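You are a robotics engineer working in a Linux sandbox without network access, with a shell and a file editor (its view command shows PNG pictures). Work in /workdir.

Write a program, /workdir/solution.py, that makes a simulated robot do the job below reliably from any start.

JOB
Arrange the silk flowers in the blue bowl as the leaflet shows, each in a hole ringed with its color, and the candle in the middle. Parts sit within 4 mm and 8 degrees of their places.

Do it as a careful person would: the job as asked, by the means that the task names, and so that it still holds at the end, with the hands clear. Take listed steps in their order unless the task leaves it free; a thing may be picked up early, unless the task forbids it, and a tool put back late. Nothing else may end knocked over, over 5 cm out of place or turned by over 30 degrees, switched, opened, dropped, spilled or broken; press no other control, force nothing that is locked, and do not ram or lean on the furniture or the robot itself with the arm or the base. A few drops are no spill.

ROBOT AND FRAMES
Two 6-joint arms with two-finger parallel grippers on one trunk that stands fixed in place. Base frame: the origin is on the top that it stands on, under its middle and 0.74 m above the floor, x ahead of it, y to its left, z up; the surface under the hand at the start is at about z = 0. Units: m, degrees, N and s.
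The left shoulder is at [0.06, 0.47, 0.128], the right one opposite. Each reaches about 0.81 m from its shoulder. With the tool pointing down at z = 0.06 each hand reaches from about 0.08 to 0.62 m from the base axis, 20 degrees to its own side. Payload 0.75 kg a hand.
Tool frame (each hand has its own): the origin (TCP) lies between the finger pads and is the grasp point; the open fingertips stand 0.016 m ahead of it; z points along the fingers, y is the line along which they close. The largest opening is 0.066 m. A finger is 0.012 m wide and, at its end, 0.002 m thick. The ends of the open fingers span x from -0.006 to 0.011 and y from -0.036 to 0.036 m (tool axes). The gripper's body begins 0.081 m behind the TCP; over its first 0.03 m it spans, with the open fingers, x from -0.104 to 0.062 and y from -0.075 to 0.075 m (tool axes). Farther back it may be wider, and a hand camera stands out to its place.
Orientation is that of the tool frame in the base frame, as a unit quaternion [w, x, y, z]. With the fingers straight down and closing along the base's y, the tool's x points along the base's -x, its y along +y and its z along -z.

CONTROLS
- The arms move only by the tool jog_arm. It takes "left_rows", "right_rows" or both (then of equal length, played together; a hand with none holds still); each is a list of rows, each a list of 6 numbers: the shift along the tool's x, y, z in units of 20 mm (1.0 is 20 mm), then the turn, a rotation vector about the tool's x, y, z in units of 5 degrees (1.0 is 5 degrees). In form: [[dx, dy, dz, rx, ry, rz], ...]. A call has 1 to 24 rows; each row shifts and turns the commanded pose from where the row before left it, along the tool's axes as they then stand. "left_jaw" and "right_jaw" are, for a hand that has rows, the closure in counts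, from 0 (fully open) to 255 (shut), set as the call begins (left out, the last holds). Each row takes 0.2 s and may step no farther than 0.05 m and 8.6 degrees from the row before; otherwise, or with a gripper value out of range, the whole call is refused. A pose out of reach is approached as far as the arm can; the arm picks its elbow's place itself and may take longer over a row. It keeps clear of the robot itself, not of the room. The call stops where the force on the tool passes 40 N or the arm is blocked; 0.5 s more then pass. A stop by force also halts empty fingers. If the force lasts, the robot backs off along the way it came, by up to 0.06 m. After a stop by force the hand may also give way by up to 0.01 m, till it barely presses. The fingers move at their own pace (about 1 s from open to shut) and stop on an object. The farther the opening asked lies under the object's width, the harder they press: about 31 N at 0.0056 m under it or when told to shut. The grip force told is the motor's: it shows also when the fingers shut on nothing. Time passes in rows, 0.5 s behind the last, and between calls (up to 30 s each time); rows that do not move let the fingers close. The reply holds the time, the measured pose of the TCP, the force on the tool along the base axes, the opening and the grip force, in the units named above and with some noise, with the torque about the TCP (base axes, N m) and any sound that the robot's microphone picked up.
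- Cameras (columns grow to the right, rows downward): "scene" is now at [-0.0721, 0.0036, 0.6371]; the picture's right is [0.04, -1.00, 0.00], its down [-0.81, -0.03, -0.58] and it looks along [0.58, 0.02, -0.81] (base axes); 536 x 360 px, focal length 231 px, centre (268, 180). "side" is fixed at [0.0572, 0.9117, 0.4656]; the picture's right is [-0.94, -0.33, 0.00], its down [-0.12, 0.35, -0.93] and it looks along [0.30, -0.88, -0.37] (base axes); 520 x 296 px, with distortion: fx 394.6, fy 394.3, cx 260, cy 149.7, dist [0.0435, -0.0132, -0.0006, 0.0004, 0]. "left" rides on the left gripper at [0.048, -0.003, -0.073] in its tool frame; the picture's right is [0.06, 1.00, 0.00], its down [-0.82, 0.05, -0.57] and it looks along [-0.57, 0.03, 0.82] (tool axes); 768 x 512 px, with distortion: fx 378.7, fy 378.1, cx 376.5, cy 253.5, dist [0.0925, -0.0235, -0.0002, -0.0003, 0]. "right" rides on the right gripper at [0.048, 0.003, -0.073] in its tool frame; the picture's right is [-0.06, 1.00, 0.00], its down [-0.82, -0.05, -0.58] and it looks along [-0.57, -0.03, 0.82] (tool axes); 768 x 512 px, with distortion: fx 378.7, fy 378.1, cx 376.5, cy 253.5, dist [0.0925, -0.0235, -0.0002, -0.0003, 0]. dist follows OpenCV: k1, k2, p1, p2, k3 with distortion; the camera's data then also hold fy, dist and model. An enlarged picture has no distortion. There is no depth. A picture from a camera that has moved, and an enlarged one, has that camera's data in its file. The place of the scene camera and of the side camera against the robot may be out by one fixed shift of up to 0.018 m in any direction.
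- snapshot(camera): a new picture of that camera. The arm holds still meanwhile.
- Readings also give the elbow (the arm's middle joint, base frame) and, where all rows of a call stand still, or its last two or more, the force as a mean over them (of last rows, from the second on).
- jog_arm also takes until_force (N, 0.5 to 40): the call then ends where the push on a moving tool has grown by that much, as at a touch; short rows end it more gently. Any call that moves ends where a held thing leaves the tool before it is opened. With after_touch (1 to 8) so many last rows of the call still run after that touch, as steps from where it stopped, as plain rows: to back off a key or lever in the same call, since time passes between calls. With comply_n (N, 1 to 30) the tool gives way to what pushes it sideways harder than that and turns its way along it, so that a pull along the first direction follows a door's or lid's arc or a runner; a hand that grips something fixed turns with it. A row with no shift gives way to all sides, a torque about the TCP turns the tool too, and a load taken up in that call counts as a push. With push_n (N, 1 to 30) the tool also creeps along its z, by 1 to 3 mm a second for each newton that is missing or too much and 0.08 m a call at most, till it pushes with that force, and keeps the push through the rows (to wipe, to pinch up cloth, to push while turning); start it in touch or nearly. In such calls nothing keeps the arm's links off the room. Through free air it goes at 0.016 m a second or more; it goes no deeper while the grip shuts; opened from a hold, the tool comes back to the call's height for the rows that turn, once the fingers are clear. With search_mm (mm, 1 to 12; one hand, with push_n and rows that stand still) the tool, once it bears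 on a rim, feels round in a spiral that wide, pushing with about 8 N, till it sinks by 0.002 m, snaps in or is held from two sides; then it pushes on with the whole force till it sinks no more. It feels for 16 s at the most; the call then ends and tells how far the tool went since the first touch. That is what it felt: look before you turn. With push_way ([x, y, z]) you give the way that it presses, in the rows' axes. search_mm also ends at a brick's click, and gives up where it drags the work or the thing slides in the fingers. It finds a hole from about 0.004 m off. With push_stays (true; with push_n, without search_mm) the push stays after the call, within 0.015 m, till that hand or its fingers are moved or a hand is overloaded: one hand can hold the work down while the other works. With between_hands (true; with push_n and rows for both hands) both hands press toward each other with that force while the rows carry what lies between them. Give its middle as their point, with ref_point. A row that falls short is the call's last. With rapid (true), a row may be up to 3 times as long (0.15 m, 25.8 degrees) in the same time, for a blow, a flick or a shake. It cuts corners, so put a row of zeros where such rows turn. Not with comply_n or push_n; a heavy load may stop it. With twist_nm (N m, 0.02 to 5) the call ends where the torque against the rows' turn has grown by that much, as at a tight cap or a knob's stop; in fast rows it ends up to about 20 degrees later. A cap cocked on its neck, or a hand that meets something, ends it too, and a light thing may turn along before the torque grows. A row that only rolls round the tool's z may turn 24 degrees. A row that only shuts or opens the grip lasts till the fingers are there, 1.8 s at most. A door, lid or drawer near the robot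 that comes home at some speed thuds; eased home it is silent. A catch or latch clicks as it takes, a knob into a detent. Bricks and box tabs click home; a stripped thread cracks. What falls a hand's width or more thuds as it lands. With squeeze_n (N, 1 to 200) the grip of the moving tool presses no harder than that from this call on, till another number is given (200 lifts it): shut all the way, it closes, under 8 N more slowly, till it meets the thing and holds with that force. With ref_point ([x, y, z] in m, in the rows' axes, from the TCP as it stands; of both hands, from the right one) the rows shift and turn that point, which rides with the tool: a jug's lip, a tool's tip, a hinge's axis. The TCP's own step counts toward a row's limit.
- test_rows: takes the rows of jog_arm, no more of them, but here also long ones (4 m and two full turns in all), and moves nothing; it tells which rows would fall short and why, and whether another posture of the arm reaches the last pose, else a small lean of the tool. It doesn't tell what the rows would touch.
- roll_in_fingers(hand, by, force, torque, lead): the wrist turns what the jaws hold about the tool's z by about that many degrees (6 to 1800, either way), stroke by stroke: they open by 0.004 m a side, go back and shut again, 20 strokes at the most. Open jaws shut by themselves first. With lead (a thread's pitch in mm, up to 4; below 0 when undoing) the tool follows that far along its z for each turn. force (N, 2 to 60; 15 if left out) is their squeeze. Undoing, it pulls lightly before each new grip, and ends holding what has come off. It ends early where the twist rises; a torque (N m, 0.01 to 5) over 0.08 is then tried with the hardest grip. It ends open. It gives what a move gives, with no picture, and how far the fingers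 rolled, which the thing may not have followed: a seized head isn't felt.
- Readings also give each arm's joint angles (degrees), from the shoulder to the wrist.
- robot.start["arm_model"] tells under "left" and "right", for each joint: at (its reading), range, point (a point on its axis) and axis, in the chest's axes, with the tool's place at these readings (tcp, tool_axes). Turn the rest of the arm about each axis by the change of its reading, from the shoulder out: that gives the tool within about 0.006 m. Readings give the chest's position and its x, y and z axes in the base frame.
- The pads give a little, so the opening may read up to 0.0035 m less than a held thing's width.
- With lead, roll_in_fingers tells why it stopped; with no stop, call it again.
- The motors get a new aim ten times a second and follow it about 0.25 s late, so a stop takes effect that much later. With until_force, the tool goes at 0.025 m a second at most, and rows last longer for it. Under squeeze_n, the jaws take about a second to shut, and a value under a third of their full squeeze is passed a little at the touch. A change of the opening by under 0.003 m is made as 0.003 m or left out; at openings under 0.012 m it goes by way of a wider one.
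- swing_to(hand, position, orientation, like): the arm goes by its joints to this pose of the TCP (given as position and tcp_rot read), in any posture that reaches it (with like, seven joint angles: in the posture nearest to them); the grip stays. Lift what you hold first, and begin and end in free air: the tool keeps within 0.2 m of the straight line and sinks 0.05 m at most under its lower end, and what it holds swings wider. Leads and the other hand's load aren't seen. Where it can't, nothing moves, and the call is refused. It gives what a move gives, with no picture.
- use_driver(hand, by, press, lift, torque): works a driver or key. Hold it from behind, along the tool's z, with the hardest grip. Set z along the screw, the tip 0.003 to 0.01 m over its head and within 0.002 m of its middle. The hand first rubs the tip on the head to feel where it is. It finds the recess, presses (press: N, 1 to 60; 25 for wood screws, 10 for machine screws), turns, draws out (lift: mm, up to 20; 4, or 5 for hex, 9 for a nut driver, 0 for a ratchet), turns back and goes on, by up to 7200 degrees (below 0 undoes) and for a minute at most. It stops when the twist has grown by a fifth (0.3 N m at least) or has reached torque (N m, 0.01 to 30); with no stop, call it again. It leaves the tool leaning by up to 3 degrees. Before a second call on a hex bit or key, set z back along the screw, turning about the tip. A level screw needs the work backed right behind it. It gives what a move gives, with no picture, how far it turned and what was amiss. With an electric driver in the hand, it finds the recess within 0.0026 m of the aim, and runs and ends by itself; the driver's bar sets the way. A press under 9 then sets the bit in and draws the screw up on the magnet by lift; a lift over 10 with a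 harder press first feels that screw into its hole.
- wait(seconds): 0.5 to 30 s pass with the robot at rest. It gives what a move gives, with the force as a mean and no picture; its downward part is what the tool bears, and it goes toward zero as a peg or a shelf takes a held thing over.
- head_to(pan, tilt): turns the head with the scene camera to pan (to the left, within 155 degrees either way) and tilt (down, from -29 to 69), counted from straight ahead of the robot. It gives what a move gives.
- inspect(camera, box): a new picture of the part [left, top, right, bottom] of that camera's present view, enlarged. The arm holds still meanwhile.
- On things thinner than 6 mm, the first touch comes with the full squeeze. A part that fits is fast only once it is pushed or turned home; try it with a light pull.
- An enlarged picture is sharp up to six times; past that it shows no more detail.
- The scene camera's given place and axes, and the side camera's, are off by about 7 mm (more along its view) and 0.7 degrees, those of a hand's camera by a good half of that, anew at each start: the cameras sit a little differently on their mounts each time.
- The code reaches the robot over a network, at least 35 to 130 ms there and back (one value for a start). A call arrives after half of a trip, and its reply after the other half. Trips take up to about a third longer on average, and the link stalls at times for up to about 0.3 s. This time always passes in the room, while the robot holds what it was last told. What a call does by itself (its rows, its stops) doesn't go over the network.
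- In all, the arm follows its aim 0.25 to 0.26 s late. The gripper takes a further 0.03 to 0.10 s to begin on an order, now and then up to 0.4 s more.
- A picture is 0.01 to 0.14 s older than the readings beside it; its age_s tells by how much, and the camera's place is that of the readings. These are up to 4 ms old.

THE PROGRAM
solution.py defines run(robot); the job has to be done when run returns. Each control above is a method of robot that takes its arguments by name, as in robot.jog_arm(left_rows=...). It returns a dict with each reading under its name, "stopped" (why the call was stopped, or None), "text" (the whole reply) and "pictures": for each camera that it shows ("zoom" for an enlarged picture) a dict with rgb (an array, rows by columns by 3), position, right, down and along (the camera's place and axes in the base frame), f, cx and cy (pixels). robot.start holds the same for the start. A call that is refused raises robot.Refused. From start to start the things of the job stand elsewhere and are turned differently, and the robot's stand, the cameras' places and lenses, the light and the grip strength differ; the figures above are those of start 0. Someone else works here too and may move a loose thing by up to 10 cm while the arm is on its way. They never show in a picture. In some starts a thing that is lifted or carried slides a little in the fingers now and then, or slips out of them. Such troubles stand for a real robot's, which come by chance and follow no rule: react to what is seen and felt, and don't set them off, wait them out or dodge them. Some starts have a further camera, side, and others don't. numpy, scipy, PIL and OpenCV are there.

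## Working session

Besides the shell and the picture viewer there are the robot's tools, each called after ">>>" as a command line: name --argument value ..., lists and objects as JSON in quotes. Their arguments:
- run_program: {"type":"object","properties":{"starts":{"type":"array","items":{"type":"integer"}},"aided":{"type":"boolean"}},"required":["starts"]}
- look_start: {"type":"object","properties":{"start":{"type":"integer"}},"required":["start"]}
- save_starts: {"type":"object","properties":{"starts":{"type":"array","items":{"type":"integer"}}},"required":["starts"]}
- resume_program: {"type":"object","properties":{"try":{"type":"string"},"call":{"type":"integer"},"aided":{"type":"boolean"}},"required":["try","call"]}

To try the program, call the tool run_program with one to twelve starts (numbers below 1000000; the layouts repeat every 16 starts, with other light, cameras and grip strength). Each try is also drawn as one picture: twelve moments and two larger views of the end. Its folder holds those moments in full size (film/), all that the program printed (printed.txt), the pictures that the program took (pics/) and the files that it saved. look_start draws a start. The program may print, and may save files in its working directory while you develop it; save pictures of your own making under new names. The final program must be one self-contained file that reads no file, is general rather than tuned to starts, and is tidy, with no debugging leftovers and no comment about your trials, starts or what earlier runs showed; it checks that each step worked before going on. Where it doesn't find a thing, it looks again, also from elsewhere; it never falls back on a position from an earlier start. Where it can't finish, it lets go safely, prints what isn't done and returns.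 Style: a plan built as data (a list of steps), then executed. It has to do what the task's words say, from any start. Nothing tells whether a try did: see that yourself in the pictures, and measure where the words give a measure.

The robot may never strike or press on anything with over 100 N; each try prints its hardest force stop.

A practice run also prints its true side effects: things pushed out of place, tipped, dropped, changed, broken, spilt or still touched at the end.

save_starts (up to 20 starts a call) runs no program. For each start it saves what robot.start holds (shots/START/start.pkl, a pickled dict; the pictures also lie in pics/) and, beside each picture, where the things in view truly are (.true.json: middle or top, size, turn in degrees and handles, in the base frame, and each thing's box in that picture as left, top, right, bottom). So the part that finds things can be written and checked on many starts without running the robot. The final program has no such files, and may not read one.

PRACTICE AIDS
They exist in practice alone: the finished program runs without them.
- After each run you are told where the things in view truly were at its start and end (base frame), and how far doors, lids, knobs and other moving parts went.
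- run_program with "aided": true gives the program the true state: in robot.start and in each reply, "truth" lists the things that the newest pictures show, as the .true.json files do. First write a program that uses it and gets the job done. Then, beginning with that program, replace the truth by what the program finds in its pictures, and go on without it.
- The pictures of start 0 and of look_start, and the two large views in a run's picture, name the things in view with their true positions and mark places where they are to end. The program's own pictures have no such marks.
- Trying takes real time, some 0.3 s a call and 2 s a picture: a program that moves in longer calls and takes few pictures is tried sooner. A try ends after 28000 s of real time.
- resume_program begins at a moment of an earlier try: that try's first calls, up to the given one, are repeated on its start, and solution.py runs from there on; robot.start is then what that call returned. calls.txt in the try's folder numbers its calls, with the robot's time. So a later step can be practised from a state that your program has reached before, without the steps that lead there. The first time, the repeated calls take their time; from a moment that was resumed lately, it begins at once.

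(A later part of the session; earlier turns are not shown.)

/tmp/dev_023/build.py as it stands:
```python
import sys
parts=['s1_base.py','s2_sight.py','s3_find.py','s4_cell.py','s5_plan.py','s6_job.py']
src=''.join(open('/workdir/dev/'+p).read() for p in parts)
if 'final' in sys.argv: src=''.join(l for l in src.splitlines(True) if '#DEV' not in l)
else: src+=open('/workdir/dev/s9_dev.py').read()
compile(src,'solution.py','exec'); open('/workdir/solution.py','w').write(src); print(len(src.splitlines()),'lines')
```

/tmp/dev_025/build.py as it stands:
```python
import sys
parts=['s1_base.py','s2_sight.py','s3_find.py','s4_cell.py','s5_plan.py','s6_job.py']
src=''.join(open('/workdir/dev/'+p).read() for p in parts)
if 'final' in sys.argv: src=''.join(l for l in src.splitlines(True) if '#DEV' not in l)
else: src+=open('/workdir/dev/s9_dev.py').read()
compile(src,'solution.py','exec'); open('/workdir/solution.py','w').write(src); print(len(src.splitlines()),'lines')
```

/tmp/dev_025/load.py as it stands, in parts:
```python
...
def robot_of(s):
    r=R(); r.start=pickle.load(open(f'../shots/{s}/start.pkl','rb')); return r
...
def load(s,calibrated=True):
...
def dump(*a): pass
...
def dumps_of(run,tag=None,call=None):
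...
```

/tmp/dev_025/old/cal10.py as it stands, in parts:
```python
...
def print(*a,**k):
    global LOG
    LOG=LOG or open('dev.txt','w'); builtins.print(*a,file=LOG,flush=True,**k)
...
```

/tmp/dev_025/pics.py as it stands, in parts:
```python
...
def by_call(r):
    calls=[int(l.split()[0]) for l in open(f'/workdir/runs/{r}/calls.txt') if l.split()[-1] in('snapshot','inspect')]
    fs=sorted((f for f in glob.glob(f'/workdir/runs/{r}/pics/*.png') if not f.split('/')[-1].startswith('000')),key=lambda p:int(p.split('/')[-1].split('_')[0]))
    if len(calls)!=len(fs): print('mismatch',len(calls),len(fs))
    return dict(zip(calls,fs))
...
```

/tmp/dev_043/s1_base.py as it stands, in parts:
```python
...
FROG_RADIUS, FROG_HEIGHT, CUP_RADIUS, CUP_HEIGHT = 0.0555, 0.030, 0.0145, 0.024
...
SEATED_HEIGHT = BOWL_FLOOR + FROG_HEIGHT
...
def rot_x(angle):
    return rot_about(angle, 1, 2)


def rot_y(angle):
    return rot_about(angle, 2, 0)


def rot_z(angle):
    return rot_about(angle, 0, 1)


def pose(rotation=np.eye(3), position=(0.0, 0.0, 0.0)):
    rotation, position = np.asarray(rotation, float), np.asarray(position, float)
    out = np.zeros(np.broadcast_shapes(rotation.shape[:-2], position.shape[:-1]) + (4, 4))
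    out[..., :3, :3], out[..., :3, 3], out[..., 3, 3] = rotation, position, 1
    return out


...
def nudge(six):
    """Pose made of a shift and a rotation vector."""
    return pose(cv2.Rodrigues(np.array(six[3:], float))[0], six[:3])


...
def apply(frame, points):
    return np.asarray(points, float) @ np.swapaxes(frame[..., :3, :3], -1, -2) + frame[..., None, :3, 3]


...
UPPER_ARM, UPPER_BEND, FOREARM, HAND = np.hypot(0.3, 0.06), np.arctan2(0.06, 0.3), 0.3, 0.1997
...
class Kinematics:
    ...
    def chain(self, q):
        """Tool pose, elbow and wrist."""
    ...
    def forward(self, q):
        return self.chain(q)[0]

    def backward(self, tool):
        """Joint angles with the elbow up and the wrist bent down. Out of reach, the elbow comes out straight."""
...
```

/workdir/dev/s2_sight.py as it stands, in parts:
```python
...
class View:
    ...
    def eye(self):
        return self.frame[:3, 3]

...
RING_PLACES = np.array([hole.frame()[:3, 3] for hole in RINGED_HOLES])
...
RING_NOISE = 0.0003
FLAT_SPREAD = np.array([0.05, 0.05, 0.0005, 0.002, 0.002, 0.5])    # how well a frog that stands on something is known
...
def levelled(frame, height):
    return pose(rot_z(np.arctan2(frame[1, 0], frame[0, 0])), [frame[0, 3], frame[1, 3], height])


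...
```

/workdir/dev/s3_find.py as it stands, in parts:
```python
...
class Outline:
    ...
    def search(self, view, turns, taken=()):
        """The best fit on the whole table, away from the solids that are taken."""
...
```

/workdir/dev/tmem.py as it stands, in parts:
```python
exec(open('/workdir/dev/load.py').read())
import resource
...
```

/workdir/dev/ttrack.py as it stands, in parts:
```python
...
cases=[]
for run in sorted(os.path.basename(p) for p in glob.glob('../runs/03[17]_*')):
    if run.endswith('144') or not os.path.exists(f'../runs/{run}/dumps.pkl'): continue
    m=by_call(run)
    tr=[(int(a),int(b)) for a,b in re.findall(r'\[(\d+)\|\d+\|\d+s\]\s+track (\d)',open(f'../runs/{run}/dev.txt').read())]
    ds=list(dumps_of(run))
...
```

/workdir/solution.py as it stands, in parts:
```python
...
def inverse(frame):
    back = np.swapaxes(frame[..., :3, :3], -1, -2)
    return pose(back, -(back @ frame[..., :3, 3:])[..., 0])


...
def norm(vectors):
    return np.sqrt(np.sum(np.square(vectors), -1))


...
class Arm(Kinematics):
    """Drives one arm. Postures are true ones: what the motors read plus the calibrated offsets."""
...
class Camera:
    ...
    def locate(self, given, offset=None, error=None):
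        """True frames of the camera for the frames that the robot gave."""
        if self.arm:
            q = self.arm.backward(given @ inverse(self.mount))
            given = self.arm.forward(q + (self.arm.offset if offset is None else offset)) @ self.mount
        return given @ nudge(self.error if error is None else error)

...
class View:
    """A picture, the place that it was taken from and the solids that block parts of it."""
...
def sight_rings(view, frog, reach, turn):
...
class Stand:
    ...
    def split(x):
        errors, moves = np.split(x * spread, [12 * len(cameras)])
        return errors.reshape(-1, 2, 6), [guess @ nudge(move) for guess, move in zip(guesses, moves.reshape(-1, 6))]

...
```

```bash
cd /workdir; python - <<'EOF'
import glob,re,collections,numpy as np
for pat in ('031','037','044'):
  for d in sorted(glob.glob(f'runs/{pat}_*')):
    try: L=open(d+'/dev.txt').read().splitlines()
    except: continue
    arm=None; out=[]
    for l in L:
        m=re.search(r'errand (\w)',l)
        if m: arm=m.group(1)
        m=re.search(r'pushed (\S+)',l)
        if m: out.append(f'{arm}{float(m.group(1)):.0f}')
    z=re.findall(r'seated .* frog \[(.*)\]','\n'.join(L))
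    print(d[5:],z[0] if z else '',' '.join(out[:32]))
EOF
```

```text
031_start124  0.2421 -0.0759  0.0777 l27 r28 l26 r25 r25 r25 r23 r23 r24 l26
031_start125 0.3592 0.0778 0.0763 l27 l26 r26 r25 l26 l26 r24 r23 l25 l25
031_start126 0.368  0.0992 0.0788 l24 l26 r25 r25 l25 r26 l24 r25 r25 l25
031_start127 0.2404 0.2028 0.0779 r26 l27 l27 l26 l26 r25 r23 r23 l24 l22
031_start128 0.4285 0.1483 0.0737 r23 l26 l26 l28 r-9 r-4 r-11 r22 l25 l26 r20 r17 r22 r-2 r23 l26
031_start129 0.2409 0.1612 0.0785 l25 l27 l26 r25 l25 l26 r24 l24 r23 l24
031_start130 0.355  0.0215 0.0777 l26 l27 r25 r26 r26 l26 r22 r24 l25 l24
031_start131  
031_start132 0.2946 0.1221 0.076  l27 l26 r26 r25 r25 l27 r24 l24 r25 l26
031_start133 0.3779 0.1163 0.0745 r25 l26 l26 l25 r26 r26 r25 r0 r24 l24 l1 l25
031_start134 0.2477 0.0503 0.0776 l22 r26 l25 r26 r26 r28 r23 l25 r24 l24
031_start135 0.2778 0.113  0.0764 l25 l26 r26 r26 r26 l26 r22 r23 l26 l-0 l-1 l22
037_start131 0.2441 0.0856 0.0802 r27 l24 l24 r25 r26 l2 l24 r24 r24 l19 l22 l-1 l2 l-2 l23
037_start136 0.2326 0.1426 0.0768 l30 l27 r26 r25 l27 r24 l27 r24 l26 l26
037_start137 0.3775 0.0518 0.0779 l26 r25 l28 r26 r27 l24 r22 r23 l26 l26
037_start138 0.4198 0.0711 0.0778 l27 r26 l20 r25 l27 r26 r23 r20 r15 r24 l25 l23
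037_start139 0.4046 0.0663 0.0764 l26 l26 l27 r24 l26 r25 r24 r23 r22 l25
037_start140  0.2426 -0.0752  0.0772 l27 r26 l28 r25 r22 r27 r-1 r24 r24 r26 l24
037_start141 0.3595 0.0764 0.0766 l27 l28 r26 r26 r25 l26 r24 r-1 r26 l24 l23
037_start142 0.368  0.1008 0.0782 l27 l27 r25 r22 r24 l26 r23 l25 r23 l25
037_start143 0.2406 0.2032 0.0774 r22 l25 l27 l26 l25 r24 r23 r24 l24 l23
037_start144 0.4246 0.1478 0.0743 r26 l28 l28 l28 r2 l2 l2 l1 l2 l2 l1 l1 l0 l4 l3 l1 l2 l1 l-1 l4 l2 l0 l1 l2 l1 l2 l1 l3 l3 l3 l2 l4
037_start145 0.2378 0.1632 0.0783 l27 l27 r26 r25 l3 l26 l27 r24 r24 l26 l1 l22
037_start146 0.3537 0.02   0.0775 l27 l23 r25 r26 r26 l26 r20 r24 r15 r24 r23 l2 l27
044_start144 0.4267 0.1478 0.0727 l28 r-10 r0 r19 r-1 r0 r19 r-8 r21 l26 l27 l27 r-2 r-5 r-5 r-7 r20 r-8 r20 r21 l26 r14 r15 r13 r15 r-10 r-7 r-6 r20 l24 l1 l2
044_start147 0.2451 0.0865 0.0792 l26 r26 l27 r26 r25 l26 r25 r23 l2 l25 l24
044_start148 0.2964 0.1225 0.0759 l26 l26 r25 r40 l24 r26 r26 r25 l24 r25 l24
044_start150 0.2479 0.0503 0.0779 l27 r27 l26 r27 r25 r27 r25 l28 r20 l26
044_start152 0.2333 0.1436 0.0772 l26 l6 l26 r26 l25 r26 r24 l25 r25 l25 l22
044_start153 0.3772 0.0522 0.0783 l27 r26 r26 r25 r27 l25 r24 r23 l26 l25
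044_start154 0.4195 0.069  0.0781 l25 l26 r26 r27 r26 l21 r24 r23 r24 l24
044_start157 0.3595 0.0775 0.0769 l3 l27 l26 r26 r27 r25 l26 r24 r24 l26 l-3 l21
```

>>> save_starts --starts '[124,125,126,127,128,129,130,131,132,133,134,135,136,137,138,139]'

```text
shots/124: start.pkl, pics/000_scene.true.json, pics/000_right.true.json, pics/000_left.true.json, pics/000_side.true.json
shots/125: start.pkl, pics/000_scene.true.json, pics/000_right.true.json, pics/000_left.true.json, pics/000_side.true.json
shots/126: start.pkl, pics/000_scene.true.json, pics/000_right.true.json, pics/000_left.true.json, pics/000_side.true.json
shots/127: start.pkl, pics/000_scene.true.json, pics/000_right.true.json, pics/000_left.true.json, pics/000_side.true.json
shots/128: start.pkl, pics/000_scene.true.json, pics/000_right.true.json, pics/000_left.true.json, pics/000_side.true.json
shots/129: start.pkl, pics/000_scene.true.json, pics/000_right.true.json, pics/000_left.true.json, pics/000_side.true.json
shots/130: start.pkl, pics/000_scene.true.json, pics/000_right.true.json, pics/000_left.true.json, pics/000_side.true.json
shots/131: start.pkl, pics/000_scene.true.json, pics/000_right.true.json, pics/000_left.true.json, pics/000_side.true.json
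shots/132: start.pkl, pics/000_scene.true.json, pics/000_right.true.json, pics/000_left.true.json, pics/000_side.true.json
shots/133: start.pkl, pics/000_scene.true.json, pics/000_right.true.json, pics/000_left.true.json, pics/000_side.true.json
shots/134: start.pkl, pics/000_scene.true.json, pics/000_right.true.json, pics/000_left.true.json, pics/000_side.true.json
shots/135: start.pkl, pics/000_scene.true.json, pics/000_right.true.json, pics/000_left.true.json, pics/000_side.true.json
shots/136: start.pkl, pics/000_scene.true.json, pics/000_right.true.json, pics/000_left.true.json, pics/000_side.true.json
shots/137: start.pkl, pics/000_scene.true.json, pics/000_right.true.json, pics/000_left.true.json, pics/000_side.true.json
shots/138: start.pkl, pics/000_scene.true.json, pics/000_right.true.json, pics/000_left.true.json, pics/000_side.true.json
shots/139: start.pkl, pics/000_scene.true.json, pics/000_right.true.json, pics/000_left.true.json, pics/000_side.true.json
```

>>> save_starts --starts '[140,141,142,143,145,146,147,148,150,152,153,154,157]'

```text
shots/140: start.pkl, pics/000_scene.true.json, pics/000_right.true.json, pics/000_left.true.json, pics/000_side.true.json
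shots/141: start.pkl, pics/000_scene.true.json, pics/000_right.true.json, pics/000_left.true.json, pics/000_side.true.json
shots/142: start.pkl, pics/000_scene.true.json, pics/000_right.true.json, pics/000_left.true.json, pics/000_side.true.json
shots/143: start.pkl, pics/000_scene.true.json, pics/000_right.true.json, pics/000_left.true.json, pics/000_side.true.json
shots/145: start.pkl, pics/000_scene.true.json, pics/000_right.true.json, pics/000_left.true.json, pics/000_side.true.json
shots/146: start.pkl, pics/000_scene.true.json, pics/000_right.true.json, pics/000_left.true.json, pics/000_side.true.json
shots/147: start.pkl, pics/000_scene.true.json, pics/000_right.true.json, pics/000_left.true.json, pics/000_side.true.json
shots/148: start.pkl, pics/000_scene.true.json, pics/000_right.true.json, pics/000_left.true.json, pics/000_side.true.json
shots/150: start.pkl, pics/000_scene.true.json, pics/000_right.true.json, pics/000_left.true.json, pics/000_side.true.json
shots/152: start.pkl, pics/000_scene.true.json, pics/000_right.true.json, pics/000_left.true.json, pics/000_side.true.json
shots/153: start.pkl, pics/000_scene.true.json, pics/000_right.true.json, pics/000_left.true.json, pics/000_side.true.json
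shots/154: start.pkl, pics/000_scene.true.json, pics/000_right.true.json, pics/000_left.true.json, pics/000_side.true.json
shots/157: start.pkl, pics/000_scene.true.json, pics/000_right.true.json, pics/000_left.true.json, pics/000_side.true.json
```

```bash
cd /workdir/dev; cp ../solution.py /tmp/dev_044.py; rm -rf /tmp/dev_044; mkdir /tmp/dev_044; cp s*.py /tmp/dev_044/; python build.py final; cp ../solution.py /tmp/final_044.py; sed -n 1,14p pics.py; cat > mkcal.py <<'EOF'
# gathers all calibration sightings (also the dropped ones) of the dev runs
exec(open('/workdir/dev/load.py').read())
import glob,re
from pics import by_call
out={}
for run in sorted(os.path.basename(p) for p in glob.glob('../runs/03[17]_*')+glob.glob('../runs/044_*')):
    T=open(f'../runs/{run}/dev.txt').read(); start=run.split('start')[1]
    ends=[(int(c),np.array(p.split(),float)) for c,p in re.findall(r'\[(\d+)\|\d+\|\d+s\]\s+calibrated .*\)\] \[([^\]]*)\] \[\[',T)]
    begs=[int(c) for c in re.findall(r'\[(\d+)\|\d+\|\d+s\] STEP calibrate on the frog',T)]
    if len(ends)!=2 or len(begs)!=2: print('skip',run); continue
    m=by_call(run); r0=robot_of(start)
    arms=[Arm(r0,n) for n in ('left','right')]; cams={a.name:Camera(r0,a.name,a) for a in arms}; cams['scene']=Camera(r0,'scene')
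    sv=[d for d in dumps_of(run,'survey')]
    s1=[d for d in sv if d['call']>ends[0][0]][0]; s2=[d for d in sv if d['call']>ends[1][0]][0]
    for a,(o,q) in zip(arms,s2['arms']): a.offset=o
    for c in cams.values():
        v=[v for v in s2['views'] if v.camera.name==c.name][0]; e=inverse(c.locate(v.given))@v.frame
        c.error=np.r_[e[:3,3],Rotation.from_matrix(e[:3,:3]).as_rotvec()]
    S=[]
    for n,(b,(e,_),d) in enumerate(zip(begs,ends,(s1,s2))):
        for call in range(b+1,e+1):
            if call in m:
                p=m[call]; name=p[:-4].split('_')[-1].replace('zoom','scene'); j=json.load(open(p[:-4]+'.json')); j['rgb']=cv2.imread(p)[...,::-1].copy()
                v=View(cams[name],j,[]); s=sight_rings(v,d['table'].frog,0.03,10)
                S.append(dict(stand=n,cam=name,given=v.given,rings=s.rings,rays=s.rays,call=call))
    truth=[t for t in json.load(open(f'../shots/{start}/pics/000_scene.true.json')) if 'frog' in t['name'] or 'bowl' in t['name']] if 0 else None
    out[run]=dict(S=S,frogs=[s1['table'].frog,s2['table'].frog],mounts={n:c.mount for n,c in cams.items()},offsets=[a.offset for a in arms],errors={n:c.error for n,c in cams.items()})
    print(run,' '.join(f"{s['cam'][0]}{len(s['rings'])}@{norm(s['given'][:3,3]-out[run]['frogs'][s['stand']][:3,3])*100:.0f}" for s in S))
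pickle.dump(out,open('../data/cal.pkl','wb'))
EOF
python mkcal.py 2>&1 | tail -34
```

```text
2155 lines
import sys,glob,cv2,numpy as np
from sheet import sheet
def by_call(r):
    calls=[int(l.split()[0]) for l in open(f'/workdir/runs/{r}/calls.txt') if l.split()[-1] in('snapshot','inspect')]
    fs=sorted((f for f in glob.glob(f'/workdir/runs/{r}/pics/*.png') if not f.split('/')[-1].startswith('000')),key=lambda p:int(p.split('/')[-1].split('_')[0]))
    if len(calls)!=len(fs): print('mismatch',len(calls),len(fs))
    return dict(zip(calls,fs))
if __name__=='__main__':
    # pics.py cols width run:call,call run:call   (the last picture up to that call)
    ims=[]
    for a in sys.argv[3:]:
        r,ns=a.split(':'); m=by_call(r)
        for n in ns.split(','):
            c=max(k for k in m if k<=int(n)); f=m[c]
skip 031_start124
031_start125 s8@72 l8@39 l6@27 l6@27 l8@37 l7@30 l7@33 r6@40 r5@37 r7@32 r8@38 r6@36 r8@36 s8@71 l7@38 l9@26 l7@28 l8@25 l7@42 r5@39 r8@21 r7@26 r7@25 r7@34
031_start126 s8@66 l8@38 l7@36 l8@26 l8@24 l8@29 l7@18 r5@39 r6@25 r9@20 r7@17 r6@22 r4@39 s8@72 l8@42 l7@20 l7@27 l8@22 l7@39 r8@40 r8@29 r5@20 r7@39 r8@18
031_start127 s9@67 l8@35 l7@33 l6@29 l8@26 l8@21 l8@24 r4@39 r6@38 r8@18 r8@20 r6@23 r6@23 s8@67 l8@36 l7@26 l7@21 l7@30 l8@22 r7@38 r7@24 r8@32 r7@21 r8@27
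031_start128 s8@78 l8@35 l9@23 l8@33 l7@32 l8@24 l8@30 r5@40 r7@31 r7@25 r6@29 r6@35 r7@24 s8@77 l7@40 l7@32 l7@30 l8@30 l7@25 r7@41 r8@23 r7@38 r7@28 r7@24
031_start129 s8@81 l7@42 l7@29 l8@34 l8@25 l8@20 l7@41 r5@39 r8@28 r7@27 r8@24 r8@33 r6@36 s8@66 l8@40 l8@27 l8@17 l7@39 l7@32 r3@40 r6@26 r8@25 r7@32 r8@32
031_start130 s8@73 l7@42 l8@19 l7@20 l6@41 l7@19 l6@19 r5@38 r7@35 r6@30 r7@22 r6@33 r7@26 s8@70 l6@41 l7@20 l7@19 l8@21 l8@35 r7@38 r7@32 r8@19 r8@19 r7@24
skip 031_start131
031_start132 s8@78 l8@34 l8@33 l7@29 l9@19 l7@32 l7@37 r6@36 r6@35 r7@23 r6@37 r8@25 r7@26 s8@68 l8@39 l7@34 l7@23 l8@22 l9@41 r6@40 r8@33 r7@21 r7@26 r8@28
031_start133 s8@70 l8@36 l7@33 l8@19 l5@21 l8@30 l7@27 r6@39 r7@38 r6@20 r7@24 r8@21 r8@29 s8@73 l7@40 l7@33 l7@24 l8@23 l8@23 r7@40 r7@37 r7@23 r7@21 r8@22
031_start134 s8@73 l7@38 l8@40 l7@20 l5@30 l7@36 l6@23 r7@40 r7@35 r8@22 r7@24 r7@35 r8@25 s8@64 l3@41 l7@24 l7@27 l8@29 l7@39 r7@39 r8@17 r8@21 r7@25 r7@31
031_start135 s8@68 l7@38 l7@31 l8@24 l9@21 l8@41 l8@24 r5@40 r6@36 r8@32 r8@35 r4@38 r6@18 s8@67 l7@36 l7@29 l8@22 l7@20 l7@30 r7@36 r5@26 r8@19 r8@21 r7@23
037_start131 s8@73 l8@37 l9@33 l6@17 l8@24 l8@34 l7@31 r5@40 r4@34 r7@21 r6@29 r8@19 r6@31 s8@64 l7@40 l4@40 l8@20 l7@38 l8@21 r6@40 r7@18 r8@31 r6@26 r7@18
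037_start136 s8@77 l8@35 l7@22 l7@23 l7@26 l8@35 l8@26 r6@38 r6@33 r7@32 r7@29 r6@34 r8@31 s8@65 l8@39 l7@30 l8@30 l9@25 l8@18 r7@39 r5@38 r8@20 r7@26 r8@26
037_start137 s8@69 l8@37 l8@29 l7@24 l8@23 l7@30 l5@26 r5@38 r8@27 r7@22 r8@31 r7@17 r7@29 s8@72 l8@42 l7@33 l7@41 l8@26 l8@36 r5@39 r7@33 r7@16 r7@29 r8@19
037_start138 s9@66 l8@36 l8@27 l7@19 l7@22 l5@19 l7@17 r5@38 r3@40 r7@16 r8@18 r7@30 r7@38 s8@75 l8@41 l7@26 l7@20 l7@23 l8@26 r7@37 r7@31 r7@33 r7@23 r8@19
037_start139 s8@69 l8@31 l7@22 l6@33 l8@28 l7@36 l8@26 r5@40 r5@35 r8@34 r5@38 r8@28 r5@39 s8@74 l7@36 l7@30 l7@26 l7@27 l8@31 r7@41 r8@22 r6@29 r8@29 r5@29
037_start140 s8@68 l7@41 l6@33 l8@32 l7@26 l8@22 l7@23 r6@37 r6@38 r5@40 r6@32 r9@21 r6@19 s8@64 l7@37 l7@32 l8@23 l7@40 l8@27 r8@39 r7@23 r8@27 r7@18 r9@27
037_start141 s8@72 l8@38 l6@21 l8@34 l7@30 l8@28 l7@18 r4@40 r5@35 r7@23 r7@38 r7@17 r7@34 s8@71 l8@40 l8@24 l7@32 l9@20 l9@38 r7@35 r7@35 r7@19 r7@32 r8@39
037_start142 s8@66 l7@36 l8@25 l8@18 l8@32 l8@29 l6@23 r4@38 r5@40 r6@18 r8@26 r6@23 r4@37 s8@72 l8@40 l8@20 l9@18 l7@21 l7@35 r5@40 r7@23 r8@19 r8@28 r7@29
037_start143 s9@67 l7@35 l6@27 l8@37 l8@23 l8@38 l8@25 r6@40 r5@26 r8@24 r8@38 r6@23 r6@27 s8@67 l8@40 l8@29 l8@21 l7@34 l8@22 r7@39 r7@22 r6@22 r8@20 r7@23
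037_start144 s8@79 l8@36 l8@24 l8@22 l7@38 l7@34 l8@21 r5@41 r8@29 r6@26 r5@35 r7@29 r7@23 s8@76 l8@36 l8@27 l7@18 l7@25 l7@33 r6@40 r7@23 r8@39 r7@22 r8@33
037_start145 s8@81 l7@41 l7@39 l6@35 l6@26 l6@35 l7@32 r7@38 r7@26 r7@27 r7@28 r8@36 r7@35 s8@66 l7@34 l7@32 l7@31 l7@33 l8@33 r7@40 r6@31 r8@35 r8@19 r5@23
037_start146 s8@73 l7@37 l8@22 l6@36 l7@39 l7@29 l6@32 r6@40 r4@38 r7@20 r7@18 r6@28 r7@19 s8@70 l7@37 l8@22 l7@36 l7@31 l8@19 r7@42 r6@23 r7@20 r7@23 r7@34
044_start144 s8@79 l8@36 l8@24 l8@22 l7@37 l7@34 l8@21 r3@40 r7@31 r5@26 r6@29 r5@35 r7@24 s8@77 l7@41 l7@20 l8@34 l7@33 l8@28 r5@40 r6@34 r7@36 r8@31 r7@21
044_start147 s8@74 l7@37 l8@31 l9@27 l8@41 l6@22 l7@28 r7@41 r7@35 r7@36 r8@22 r7@39 r7@39 s8@65 l7@35 l7@21 l8@19 l8@24 l7@34 r8@39 r7@19 r7@20 r8@39 r5@26
044_start148 s8@78 l8@39 l8@31 l8@38 l8@17 l7@22 l8@36 r5@40 r6@36 r8@27 r5@37 r6@40 r7@22 s8@68 l8@41 l7@34 l7@23 l8@29 l8@25 r7@39 r8@17 r8@24 r7@18 r7@32
044_start150 s8@73 l8@38 l8@33 l7@29 l8@27 l8@35 l7@30 r7@40 r7@31 r7@24 r7@39 r8@16 r6@41 s8@64 l8@37 l9@17 l7@37 l9@27 l8@21 r6@38 r3@41 r9@23 r9@25 r8@35
044_start152 s8@77 l8@39 l7@22 l7@31 l9@27 l7@28 l8@26 r5@40 r8@37 r7@35 r5@39 r8@31 r6@35 s8@65 l8@34 l7@36 l7@28 l8@40 l8@25 r5@39 r5@32 r8@34 r7@27 r5@22
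044_start153 s8@69 l8@35 l7@33 l7@21 l7@33 l7@32 l8@29 r4@41 r5@36 r6@19 r7@17 r5@40 r8@20 s8@72 l7@40 l7@26 l7@21 l7@21 l9@27 r5@34 r6@31 r8@17 r8@26 r7@27
044_start154 s9@66 l8@39 l8@32 l4@40 l8@27 l7@28 l7@28 r3@40 r5@31 r7@17 r2@38 r8@21 r7@23 s8@75 l7@37 l7@34 l8@39 l8@33 l7@22 r7@41 r7@36 r7@19 r7@33 r7@17
skip 044_start157
```

```bash
cd /workdir/dev; cat > tcal.py <<'EOF'
exec(open('/workdir/dev/load.py').read())
D=pickle.load(open('../data/cal.pkl','rb'))
K={n:Kinematics(n) for n in ('left','right')}
def torques(k,q):
    """gravity torque about each joint per unit weights, by differences of the heights of elbow, wrist, hand"""
    def pot(q):
        t,e,w=k.chain(q); h=w+t[...,:3,2]*0.11
        return 0.9*e[...,2]+0.8*w[...,2]+0.8*h[...,2]
    return np.stack([-(pot(q+1e-4*np.eye(6)[j])-pot(q))/1e-4 for j in range(6)],-1)
def fit(d,mode,skip=None):
    S=[s for s in d['S'] if len(s['rings'])>=4]
    hand=np.r_[np.full(6,0.03),np.full(3,0.003),np.full(3,0.006),mode]
    n=len(hand); spread=np.concatenate([hand,hand,np.full(6,0.011),FLAT_SPREAD,FLAT_SPREAD])
    G={c:[s for s in S if s['cam']==c] for c in ('left','right','scene')}
    Q={c:K[c].backward(np.array([s['given'] for s in G[c]])@inverse(d['mounts'][c])) for c in K}
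    T={c:torques(K[c],Q[c]) for c in K}
    g=[levelled(f,h) for f,h in zip(d['frogs'],(FROG_HEIGHT,SEATED_HEIGHT))]
    def res(x):
        p=x*spread; frogs=[a@nudge(m) for a,m in zip(g,p[-12:].reshape(2,6))]; out=[]
        for i,c in enumerate(('left','right','scene')):
            if c=='scene': fr=np.array([s['given'] for s in G[c]])@nudge(p[2*n:2*n+6])
            else:
                e=p[i*n:(i+1)*n]; fr=K[c].forward(Q[c]+e[:6]+e[12:18]*T[c]+e[18:24]*np.tanh(T[c]/0.01))@d['mounts'][c]@nudge(e[6:12])
            for s,f in zip(G[c],fr):
                l=apply(inverse(f)@frogs[s['stand']],RING_PLACES[s['rings']]); out.append((l-s['rays']*l[:,2:])[:,:2].ravel())
        return out
    x=least_squares(lambda x:np.r_[x,np.concatenate(res(x))/RING_NOISE],np.zeros(len(spread))).x
    r=[np.sqrt(np.mean(a**2))*1000 for a in res(x)]; p=x*spread
    return np.array(r),p[:n],p[n:2*n],p[-12:].reshape(2,6)[:,2]*1000,[s['cam'][0] for c in G for s in G[c]]
if __name__=='__main__':
  Z=np.full(6,1e-9)
  for name,mode in (('plain',np.r_[Z,Z]),('sag',np.r_[1e-9,0.1,0.1,0.1,0.1,1e-9,Z]),('sag+lash',np.r_[1e-9,0.1,0.1,0.1,0.1,1e-9,1e-9,1e-9,0.01,0.01,0.01,1e-9])):
    R_=[];P=[]
    for run,d in D.items():
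        r,a,b,z,c=fit(d,mode); R_.append(r); P+=[a,b]
        if run[-3:] in('144','128'): print(name,run,r.round(1),z.round(1))
    r=np.concatenate(R_); P=np.array(P)
    with np.printoptions(precision=3): print(name,'median',np.median(r).round(2),'90%',np.percentile(r,90).round(2),'>1.2:',(r>1.2).sum(),'of',len(r),'\n  sag',P[:,12:18].mean(0),P[:,12:18].std(0),'\n  lash',P[:,18:].mean(0),P[:,18:].std(0))
EOF
time python tcal.py
```

```text
plain 031_start128 [0.3 0.3 0.4 0.7 0.3 0.7 0.2 0.7 0.9 1.1 0.5 0.4 0.6 0.5 0.6 0.6 1.4 0.5 0.2 0.8 0.2 0.9 0.1 0.1] [-0.6 -1. ]
plain 037_start144 [0.4 0.5 0.4 0.2 0.7 0.2 0.2 0.3 0.7 0.8 0.6 0.3 0.7 0.8 0.4 0.4 1.1 0.2 0.6 0.5 1.  0.3 0.2 0.1] [-1.6 -1.7]
plain 044_start144 [0.3 0.3 0.2 0.3 0.5 0.1 0.5 0.5 0.3 0.9 0.4 0.8 0.4 0.4 0.5 0.8 0.7 1.1 0.9 0.3 0.2 0.2 0.1] [-1.5 -3.6]
plain median 0.18 90% 0.41 >1.2: 1 of 689 
  sag [ 0.  0. -0. -0.  0. -0.] [0. 0. 0. 0. 0. 0.] 
  lash [ 0.  0.  0.  0.  0. -0.] [0. 0. 0. 0. 0. 0.]
sag 031_start128 [0.3 0.3 0.3 0.6 0.5 0.6 0.1 0.5 0.4 1.  0.6 0.4 0.4 0.6 0.5 0.3 0.9 0.8 0.4 0.5 0.3 0.3 0.2 0.2] [0.9 0.4]
sag 037_start144 [0.5 0.4 0.4 0.3 0.6 0.2 0.2 0.3 0.3 0.4 0.3 0.4 0.7 0.5 0.5 0.3 0.6 0.5 0.3 0.3 0.4 0.3 0.1 0.1] [-0.6  0.6]
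sag 044_start144 [0.4 0.3 0.3 0.1 0.4 0.2 0.1 0.1 0.5 0.7 0.3 0.3 0.5 0.3 0.2 0.5 0.5 0.2 0.3 0.1 0.3 0.2 0.2] [-0.2 -2.2]
sag median 0.15 90% 0.29 >1.2: 0 of 689 
  sag [-0.    -0.     0.002  0.005 -0.006 -0.   ] [0.    0.007 0.023 0.031 0.031 0.   ] 
  lash [-0.  0. -0. -0.  0. -0.] [0. 0. 0. 0. 0. 0.]
sag+lash 031_start128 [0.3 0.2 0.3 0.4 0.4 0.5 0.1 0.4 0.4 0.9 0.6 0.5 0.4 0.7 0.5 0.4 0.8 0.8 0.4 0.6 0.3 0.3 0.2 0.2] [ 0.8 -0.2]
sag+lash 037_start144 [0.3 0.4 0.2 0.2 0.3 0.2 0.2 0.2 0.2 0.3 0.2 0.2 0.7 0.6 0.4 0.3 0.5 0.4 0.4 0.4 0.2 0.3 0.1 0.2] [-0.3  0.7]
sag+lash 044_start144 [0.3 0.2 0.2 0.2 0.3 0.2 0.1 0.1 0.3 0.6 0.2 0.3 0.4 0.3 0.3 0.3 0.4 0.3 0.1 0.1 0.4 0.2 0.2] [ 0.  -1.8]
sag+lash median 0.13 90% 0.25 >1.2: 0 of 689 
  sag [ 0.    -0.    -0.001 -0.008  0.002  0.   ] [0.    0.007 0.032 0.047 0.041 0.   ] 
  lash [ 0.    -0.     0.     0.001 -0.    -0.   ] [0.    0.    0.002 0.002 0.002 0.   ]
real	0m22.823s
user	0m44.538s
sys	0m0.108s
```

```bash
cd /workdir/dev; cat > tcal2.py <<'EOF'
exec(open('/workdir/dev/tcal.py').read().split("def fit(")[0])
os.environ['OMP_NUM_THREADS']='1'
# extras: name -> spread
EX=dict(base=np.r_[[0.004]*3,0.01,0.01],gain=np.full(6,0.02),sin=np.full(12,0.01),links=np.full(3,0.003),twist=np.full(4,0.01),focal=np.array([0.01]),sag=np.full(4,0.05),lash=np.full(3,0.005))
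def fwd(k,q,T,e,ex):
    q0=q; q=q+e[:6]
    if 'gain' in ex: q=q+ex['gain']*(q0-np.radians([50,10,80,0,80,0]))
    if 'sin' in ex: q=q+ex['sin'][:6]*np.sin(q0)+ex['sin'][6:]*np.cos(q0)
    if 'sag' in ex: q=q+np.r_[0,ex['sag'],0]*T
    if 'lash' in ex: q=q+np.r_[0,0,ex['lash'],0]*np.tanh(T/0.01)
    L=np.array([UPPER_ARM,FOREARM,HAND])+ex.get('links',0); tw=ex.get('twist',np.zeros(4))
    waist=rot_z(k.sign*q[:,0])@rot_x(tw[0])
    up=waist@rot_y(q[:,1]+UPPER_BEND); elbow=up[...,2]*L[0]
    fore=up@rot_x(tw[1])@rot_z(tw[2])@rot_y(q[:,2]-UPPER_BEND); wrist=elbow+fore[...,2]*L[1]
    tool=fore@rot_z(k.sign*q[:,3])@rot_x(tw[3])@rot_y(q[:,4])@rot_z(k.sign*q[:,5])
    return pose(position=k.shoulder)@nudge(np.r_[ex.get('base',np.zeros(5)),0])@pose(tool,wrist+tool[...,2]*L[2])
def fit(d,names,drop=None):
    S=[s for s in d['S'] if len(s['rings'])>=4]
    hand=np.concatenate([np.full(6,0.03),np.full(3,0.003),np.full(3,0.006)]+[EX[n] for n in names]); cuts=np.cumsum([12]+[len(EX[n]) for n in names])
    n=len(hand); spread=np.concatenate([hand,hand,np.full(6,0.011),FLAT_SPREAD,FLAT_SPREAD])
    G={c:[s for s in S if s['cam']==c] for c in ('left','right','scene')}
    Q={c:K[c].backward(np.array([s['given'] for s in G[c]])@inverse(d['mounts'][c])) for c in K}
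    T={c:torques(K[c],Q[c]) for c in K}
    g=[levelled(f,h) for f,h in zip(d['frogs'],(FROG_HEIGHT,SEATED_HEIGHT))]
    def res(x):
        p=x*spread; frogs=[a@nudge(m) for a,m in zip(g,p[-12:].reshape(2,6))]; out=[]
        for i,c in enumerate(('left','right','scene')):
            ex={}
            if c=='scene': fr=np.array([s['given'] for s in G[c]])@nudge(p[2*n:2*n+6])
            else:
                e=p[i*n:(i+1)*n]; ex={nm:e[a:b] for nm,a,b in zip(names,cuts,cuts[1:])}
                fr=fwd(K[c],Q[c],T[c],e,ex)@d['mounts'][c]@nudge(e[6:12])
            for s,f in zip(G[c],fr):
                l=apply(inverse(f)@frogs[s['stand']],RING_PLACES[s['rings']]); out.append((l-s['rays']*l[:,2:]*(1+ex.get('focal',0)))[:,:2].ravel())
        return out
    r=least_squares(lambda x:np.r_[x,np.concatenate(res(x))/RING_NOISE],np.zeros(len(spread))); x=r.x
    evid=2*r.cost+np.linalg.slogdet(r.jac.T@r.jac)[1]
    return np.array([np.sqrt(np.mean(a**2))*1000 for a in res(x)]),evid,x*spread,n
if __name__=='__main__':
  runs=list(D); print('runs',[int(r[-3:]) for r in runs])
  base=None
  for names in ([],['base'],['gain'],['sin'],['links'],['twist'],['focal'],['sag'],['lash']):
    out=[fit(D[r],names) for r in runs]; ev=np.array([o[1] for o in out]); r=np.concatenate([o[0] for o in out])
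    if base is None: base=ev; print(ev.round().astype(int).tolist())
    print(names,'median',np.median(r).round(3),'gain in evidence: median',np.median(base-ev).round(),(base-ev).round().astype(int).tolist())
EOF
time OMP_NUM_THREADS=1 OPENBLAS_NUM_THREADS=1 python tcal2.py
```

```text
runs [125, 126, 127, 128, 129, 130, 132, 133, 134, 135, 131, 136, 137, 138, 139, 140, 141, 142, 143, 144, 145, 146, 144, 147, 148, 150, 152, 153, 154]
[472, 494, 438, 1883, 443, 467, 436, 559, 640, 850, 822, 439, 447, 398, 452, 512, 617, 461, 389, 1510, 477, 457, 1442, 586, 427, 1148, 386, 484, 528]
[] median 0.179 gain in evidence: median 0.0 [0, 0, 0, 0, 0, 0, 0, 0, 0, 0, 0, 0, 0, 0, 0, 0, 0, 0, 0, 0, 0, 0, 0, 0, 0, 0, 0, 0, 0]
['base'] median 0.12 gain in evidence: median 59.0 [44, 52, 31, 965, 36, 72, 33, 124, 230, 416, 375, 17, 59, -11, 58, 99, 147, 43, -3, 720, 25, 16, 731, 179, 45, 696, 1, 60, 68]
['gain'] median 0.135 gain in evidence: median -15.0 [-23, -39, -23, 968, -27, -15, -65, 35, 122, 301, 258, -16, -37, -70, -10, 41, 37, -50, -46, 590, -4, -54, 724, 77, -50, 521, -58, -24, 72]
['sin'] median 0.11 gain in evidence: median -6.0 [-2, -11, -6, 1187, -16, 6, -62, 54, 153, 305, 247, -14, -37, -62, -9, 38, 104, -36, -52, 824, -14, -33, 830, 81, -42, 570, -55, -20, 75]
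['links'] median 0.139 gain in evidence: median 44.0 [51, 1, 26, 812, 31, 1, 18, 94, 193, 390, 230, 14, 22, -19, 55, 105, 163, 2, -2, 616, 4, -11, 416, 114, 5, 651, -7, 44, 47]
['twist'] median 0.152 gain in evidence: median -0.0 [-24, 1, -15, 750, -14, 37, -22, -7, 93, 116, 100, 0, -9, -17, -20, 27, -11, 6, -32, 560, 9, -27, 550, 0, -26, 368, -31, -19, 77]
['focal'] median 0.175 gain in evidence: median -2.0 [-2, -2, 2, 2, 0, -2, -2, -2, 9, 18, -4, -3, -2, -2, 2, -3, -4, 2, -4, -4, 0, 13, -2, -4, 0, 2, -2, 3, -1]
['sag'] median 0.146 gain in evidence: median 17.0 [-3, -4, 9, 447, 8, 43, -20, 44, 129, 278, 315, 17, 5, -21, 2, 33, 74, -13, -8, 513, 37, -24, 647, 113, -25, 387, -18, 0, 92]
['lash'] median 0.161 gain in evidence: median 9.0 [-9, -4, -11, 263, 6, 22, -5, 31, 25, 180, 105, -16, -2, -19, 3, 19, 124, -20, -7, 502, 20, -11, 518, 50, 9, 135, -12, -14, 59]
real	0m57.407s
user	0m57.309s
sys	0m0.076s
```

```bash
cd /workdir/dev; cat > tcal3.py <<'EOF'
exec(open('/workdir/dev/tcal2.py').read().split("if __name__")[0])
runs=list(D)
EX.update(gain=np.full(6,0.005),sin=np.full(12,0.004),twist=np.full(4,0.004),sag=np.full(4,0.015),lash=np.full(3,0.002),links=np.full(3,0.002))
out=[fit(D[r],['base']) for r in runs]; base=np.array([o[1] for o in out])
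for r,(res,ev,p,n) in zip(runs,out):
    if int(r[-3:])%16 in (0,6,7,3,12): print(r,round(ev),res.max().round(2),p[12:15]*1000,np.degrees(p[15:17]),p[n+12:n+15]*1000,np.degrees(p[n+15:n+17]),p[-12:].reshape(2,6)[:,2]*1000)
for names in (['gain'],['sin'],['links'],['twist'],['sag'],['lash'],['links','twist'],['links','twist','sin']):
    out=[fit(D[r],['base']+names) for r in runs]; ev=np.array([o[1] for o in out]); r=np.concatenate([o[0] for o in out])
    print(names,'median',np.median(r).round(3),'max',r.max().round(2),'gain: median',np.median(base-ev).round(),'mean',np.mean(base-ev).round(),(base-ev).round().astype(int).tolist())
EOF
time OMP_NUM_THREADS=1 OPENBLAS_NUM_THREADS=1 python tcal3.py
```

```text
031_start128 918 0.76 [ 2.7  4.2 -0.6] [-0.4 -0.6] [-2.5 -2.7  2.9] [-1.5  0.5] [ 0.3 -0.4]
031_start134 410 0.2 [-1.7 -2.2 -1.2] [0.2 0.3] [0.5 2.5 2. ] [-0.2  0.4] [-0.1  0.1]
031_start135 434 0.24 [ 1.4 -3.2  0.2] [ 0.4 -0. ] [-2.6  2.9  2.2] [-0.2 -0. ] [-0.2  0.2]
037_start131 446 0.26 [ 1.4  1.3 -0.9] [0.3 0.6] [ 0.8 -0.6  1.6] [0.2 0.4] [-0.1  0. ]
037_start140 413 0.2 [ 1.1  0.3 -1.3] [-0.2  0.1] [-1.8 -1.7  1.6] [-0.2  0. ] [-0.2  0.2]
037_start144 790 0.91 [2.4 3.3 0.5] [-0.4 -0.7] [-3.4 -3.8  5.3] [-0.1  0.2] [ 0.1 -0.2]
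044_start144 712 0.57 [2.1 1.3 1.1] [-0.3 -0.6] [-2.8 -1.9  4. ] [-2.8  0.9] [ 0.4 -0.5]
044_start147 408 0.25 [-1.2  1.6 -1.1] [0.2 0.5] [-0.6  0.   1.5] [0.  0.4] [ 0.  -0.1]
044_start150 452 0.28 [ 1.  -3.6 -1.5] [0.1 0.3] [-1.   1.9  0.4] [0.  0.3] [-0.2  0.2]
['gain'] median 0.104 max 0.78 gain: median -30.0 mean -11.0 [-38, -23, -24, 168, -35, -37, -42, -30, -33, -20, -15, -8, -41, -30, -36, -33, -15, -35, -29, 83, -9, -19, 136, -32, -39, -27, -33, -35, 19]
['sin'] median 0.088 max 0.48 gain: median -22.0 mean 3.0 [-28, -20, -11, 301, -29, -35, -42, -19, -29, -16, -20, -7, -42, -22, -33, -34, 15, -38, -31, 210, -15, -7, 174, -33, -39, -15, -34, -31, 25]
['links'] median 0.114 max 0.73 gain: median -6.0 mean 3.0 [-7, -10, -3, 81, -7, -4, -9, -9, -1, -3, 1, 2, -10, -10, -11, -1, 4, -6, -8, 51, -3, -7, 99, -6, -10, -10, -8, 0, 2]
['twist'] median 0.105 max 0.7 gain: median -14.0 mean 5.0 [-22, -21, -1, 230, -20, -19, -22, -11, -16, -15, -8, -10, -21, -3, -27, -18, -19, -14, -11, 106, 8, -13, 143, -17, -27, 10, -19, -14, 29]
['sag'] median 0.108 max 0.62 gain: median -6.0 mean 15.0 [-9, -1, 1, 213, -9, -7, -14, -6, -10, 6, 7, 7, -12, -6, -12, -10, 26, -11, -10, 170, 15, -4, 135, -2, -13, 0, -7, -9, 16]
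['lash'] median 0.114 max 0.68 gain: median -6.0 mean 13.0 [-9, 0, -4, 248, -8, -5, -14, -6, -12, -7, 19, -11, -14, -7, -12, -13, 9, -14, -12, 119, 7, -2, 136, -8, -4, -7, -6, -6, 9]
['links', 'twist'] median 0.102 max 0.56 gain: median -20.0 mean 5.0 [-30, -28, -6, 276, -25, -22, -28, -21, -20, -19, -9, -15, -30, -8, -35, -22, -16, -20, -20, 143, 12, -19, 199, -26, -37, -1, -26, -17, 22]
['links', 'twist', 'sin'] median 0.077 max 0.27 gain: median -39.0 mean -8.0 [-52, -39, -27, 390, -54, -58, -62, -39, -47, -28, -24, -29, -67, -39, -57, -53, -5, -56, -52, 239, -13, -32, 213, -54, -67, -22, -54, -42, 10]
real	1m19.025s
user	1m18.763s
sys	0m0.207s
```

```bash
cd /workdir/dev; cat > tcal4.py <<'EOF'
exec(open('/workdir/dev/tcal2.py').read().split("if __name__")[0])
runs=[r for r in D if int(r[-3:])%16==0]+['037_start141','044_start154']
EX.update(gain=np.full(6,0.015),sin=np.full(12,0.008),twist=np.full(4,0.008),sag=np.full(4,0.03),lash=np.full(3,0.004),links=np.full(3,0.003))
F0=FLAT_SPREAD
for r in runs:
    FLAT_SPREAD=np.array([0.05,0.05,0.005,0.03,0.03,0.5])
    res,ev,p,n=fit(D[r],['base']); print(r,'loose frogs',round(ev),res.max().round(2),p[-12:].reshape(2,6)[:,2]*1000,np.degrees(p[-12:].reshape(2,6)[:,3:5]).ravel())
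    FLAT_SPREAD=F0
    for nm in ('gain','sin','twist','sag','lash','links'):
        res,ev,p,n=fit(D[r],['base',nm]); k=1000 if nm=='links' else 100
        print('   ',nm,round(ev),res.max().round(2),p[17:n]*k,p[n+17:2*n]*k)
EOF
time OMP_NUM_THREADS=1 OPENBLAS_NUM_THREADS=1 python tcal4.py
```

```text
031_start128 loose frogs 932 0.76 [ 1.7 -1.1] [ 0.6 -0.1 -0.2 -0.5]
    gain 772 0.51 [0.1 0.4 0.2 0.1 0.3 0.1] [ 0.6  0.5  0.2 -0.6  0.1 -0.1]
    sin 615 0.45 [ 0.4  0.6  0.2  0.1 -0.5 -0.1  0.4  0.6 -0.5  0.2 -0.3 -0.2] [ 1.1  2.   0.8 -1.   0.1  0.1 -0.1  0.4 -0.7  0.5 -0.3 -0.1]
    twist 694 0.56 [ 0.2  0.2 -0.3  0.4] [-0.5  0.5 -0.6 -0.3]
    sag 688 0.46 [ 0.3  1.5  2.1 -1.7] [-0.2  4.2 -1.2 -8.2]
    lash 673 0.45 [ 0.   0.1 -0. ] [ 0.   0.1 -0.4]
    links 837 0.66 [ 1.9  1.8 -0.9] [ 4.8  2.9 -0.3]
037_start144 loose frogs 807 0.91 [-1.  -3.1] [ 0.4  0.2  0.2 -0.4]
    gain 729 0.78 [ 0.2 -0.   0.2 -0.1 -0.1  0. ] [-0.1  0.4 -0.3 -0.8 -0.3  0.1]
    sin 580 0.34 [ 0.5  0.1 -0.3  0.2  0.4  0.1 -0.   0.4 -0.3 -0.4  0.1 -0.2] [-0.9  1.3  1.  -1.2 -0.7  0.4 -0.2  0.7  0.3  0.8 -0.3 -0.2]
    twist 690 0.71 [0.1 0.1 0.1 0.1] [-0.8 -0.2  0.3 -0.4]
    sag 603 0.6 [ 0.1 -0.5  1.5  1. ] [ 0.   4.3  1.8 -8.2]
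    lash 674 0.67 [0.  0.1 0. ] [ 0.   0.2 -0.3]
    links 739 0.72 [-0.9 -1.4 -0.8] [ 1.1 -4.  -3.1]
044_start144 loose frogs 720 0.58 [ 1.6 -2.3] [ 0.8 -0.  -0.2 -0.6]
    gain 596 0.45 [ 0.   0.3  0.2  0.   0.1 -0. ] [ 0.6  0.9 -0.  -0.6  0.   0.1]
    sin 537 0.26 [ 0.1  0.3 -0.1  0.1  0.1 -0.1  0.  -0.2 -0.3  0.  -0.1 -0.1] [ 0.9  1.2  0.8 -0.9 -1.6 -0.   0.3  0.3  0.   0.3 -1.7 -0.3]
    twist 573 0.43 [-0.  -0.  -0.1 -0.1] [-1.  -0.  -0.2 -0.7]
    sag 570 0.43 [ 0.5  0.2 -0.1 -1.1] [ 1.5 -3.9  7.2  0.5]
    lash 563 0.41 [ 0. -0. -0.] [ 0.   0.  -1.1]
    links 614 0.55 [ 0.1 -0.2  0.1] [ 3.6 -1.5 -3.1]
037_start141 loose frogs 489 0.35 [0.5 0.3] [ 0.2  0.1  0.  -0. ]
    gain 510 0.29 [-0.1 -0.3 -0.1 -0.3 -0.1 -0. ] [ 0.   0.3  0.1 -0.1  0.   0. ]
    sin 476 0.13 [-0.1 -0.2 -0.1 -0.3  0.1 -0.1  0.   0.2  0.1  0.1  0.1  0.1] [-0.4 -0.2 -0.1 -0.2  0.7 -0.1 -0.2 -0.7 -0.   0.   0.8 -0.1]
    twist 500 0.33 [ 0.1  0.  -0.1 -0. ] [ 0.1  0.1 -0.4  0. ]
    sag 444 0.19 [-0.2 -0.8  1.3  0.1] [ 0.6  4.9 -0.1 -3.4]
    lash 466 0.29 [-0.   0.1  0. ] [-0.  -0.  -0.2]
    links 468 0.34 [-0.5 -0.8 -0.5] [ 0.5 -1.5 -3.1]
044_start154 loose frogs 478 0.36 [-0.9 -0.2] [ 0.   0.2 -0.1 -0.2]
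    gain 465 0.23 [-0.1 -0.4 -0.6 -0.4 -0.3  0. ] [-0.  -0.1 -0.2  0.   0.1  0. ]
    sin 458 0.13 [ 0.3 -0.4  0.5 -0.1  0.1  0.2  0.3  0.2  0.3 -0.3  0.2  0.1] [ 0.3  0.1 -0.2  0.1  0.3 -0.  -0.2 -0.1  0.   0.1 -0.   0. ]
    twist 441 0.2 [ 0.   0.1 -0.1  0.3] [ 0.1 -0.   0.  -0.1]
    sag 432 0.16 [0.3 0.8 7.9 6.6] [-0.1 -0.7 -2.8 -0.3]
    lash 456 0.29 [-0.   0.1  0.1] [-0.   0.   0.1]
    links 460 0.35 [-0.8 -1.   0.6] [ 0.1 -0.2  2.8]
real	0m10.824s
user	0m10.757s
sys	0m0.056s
```

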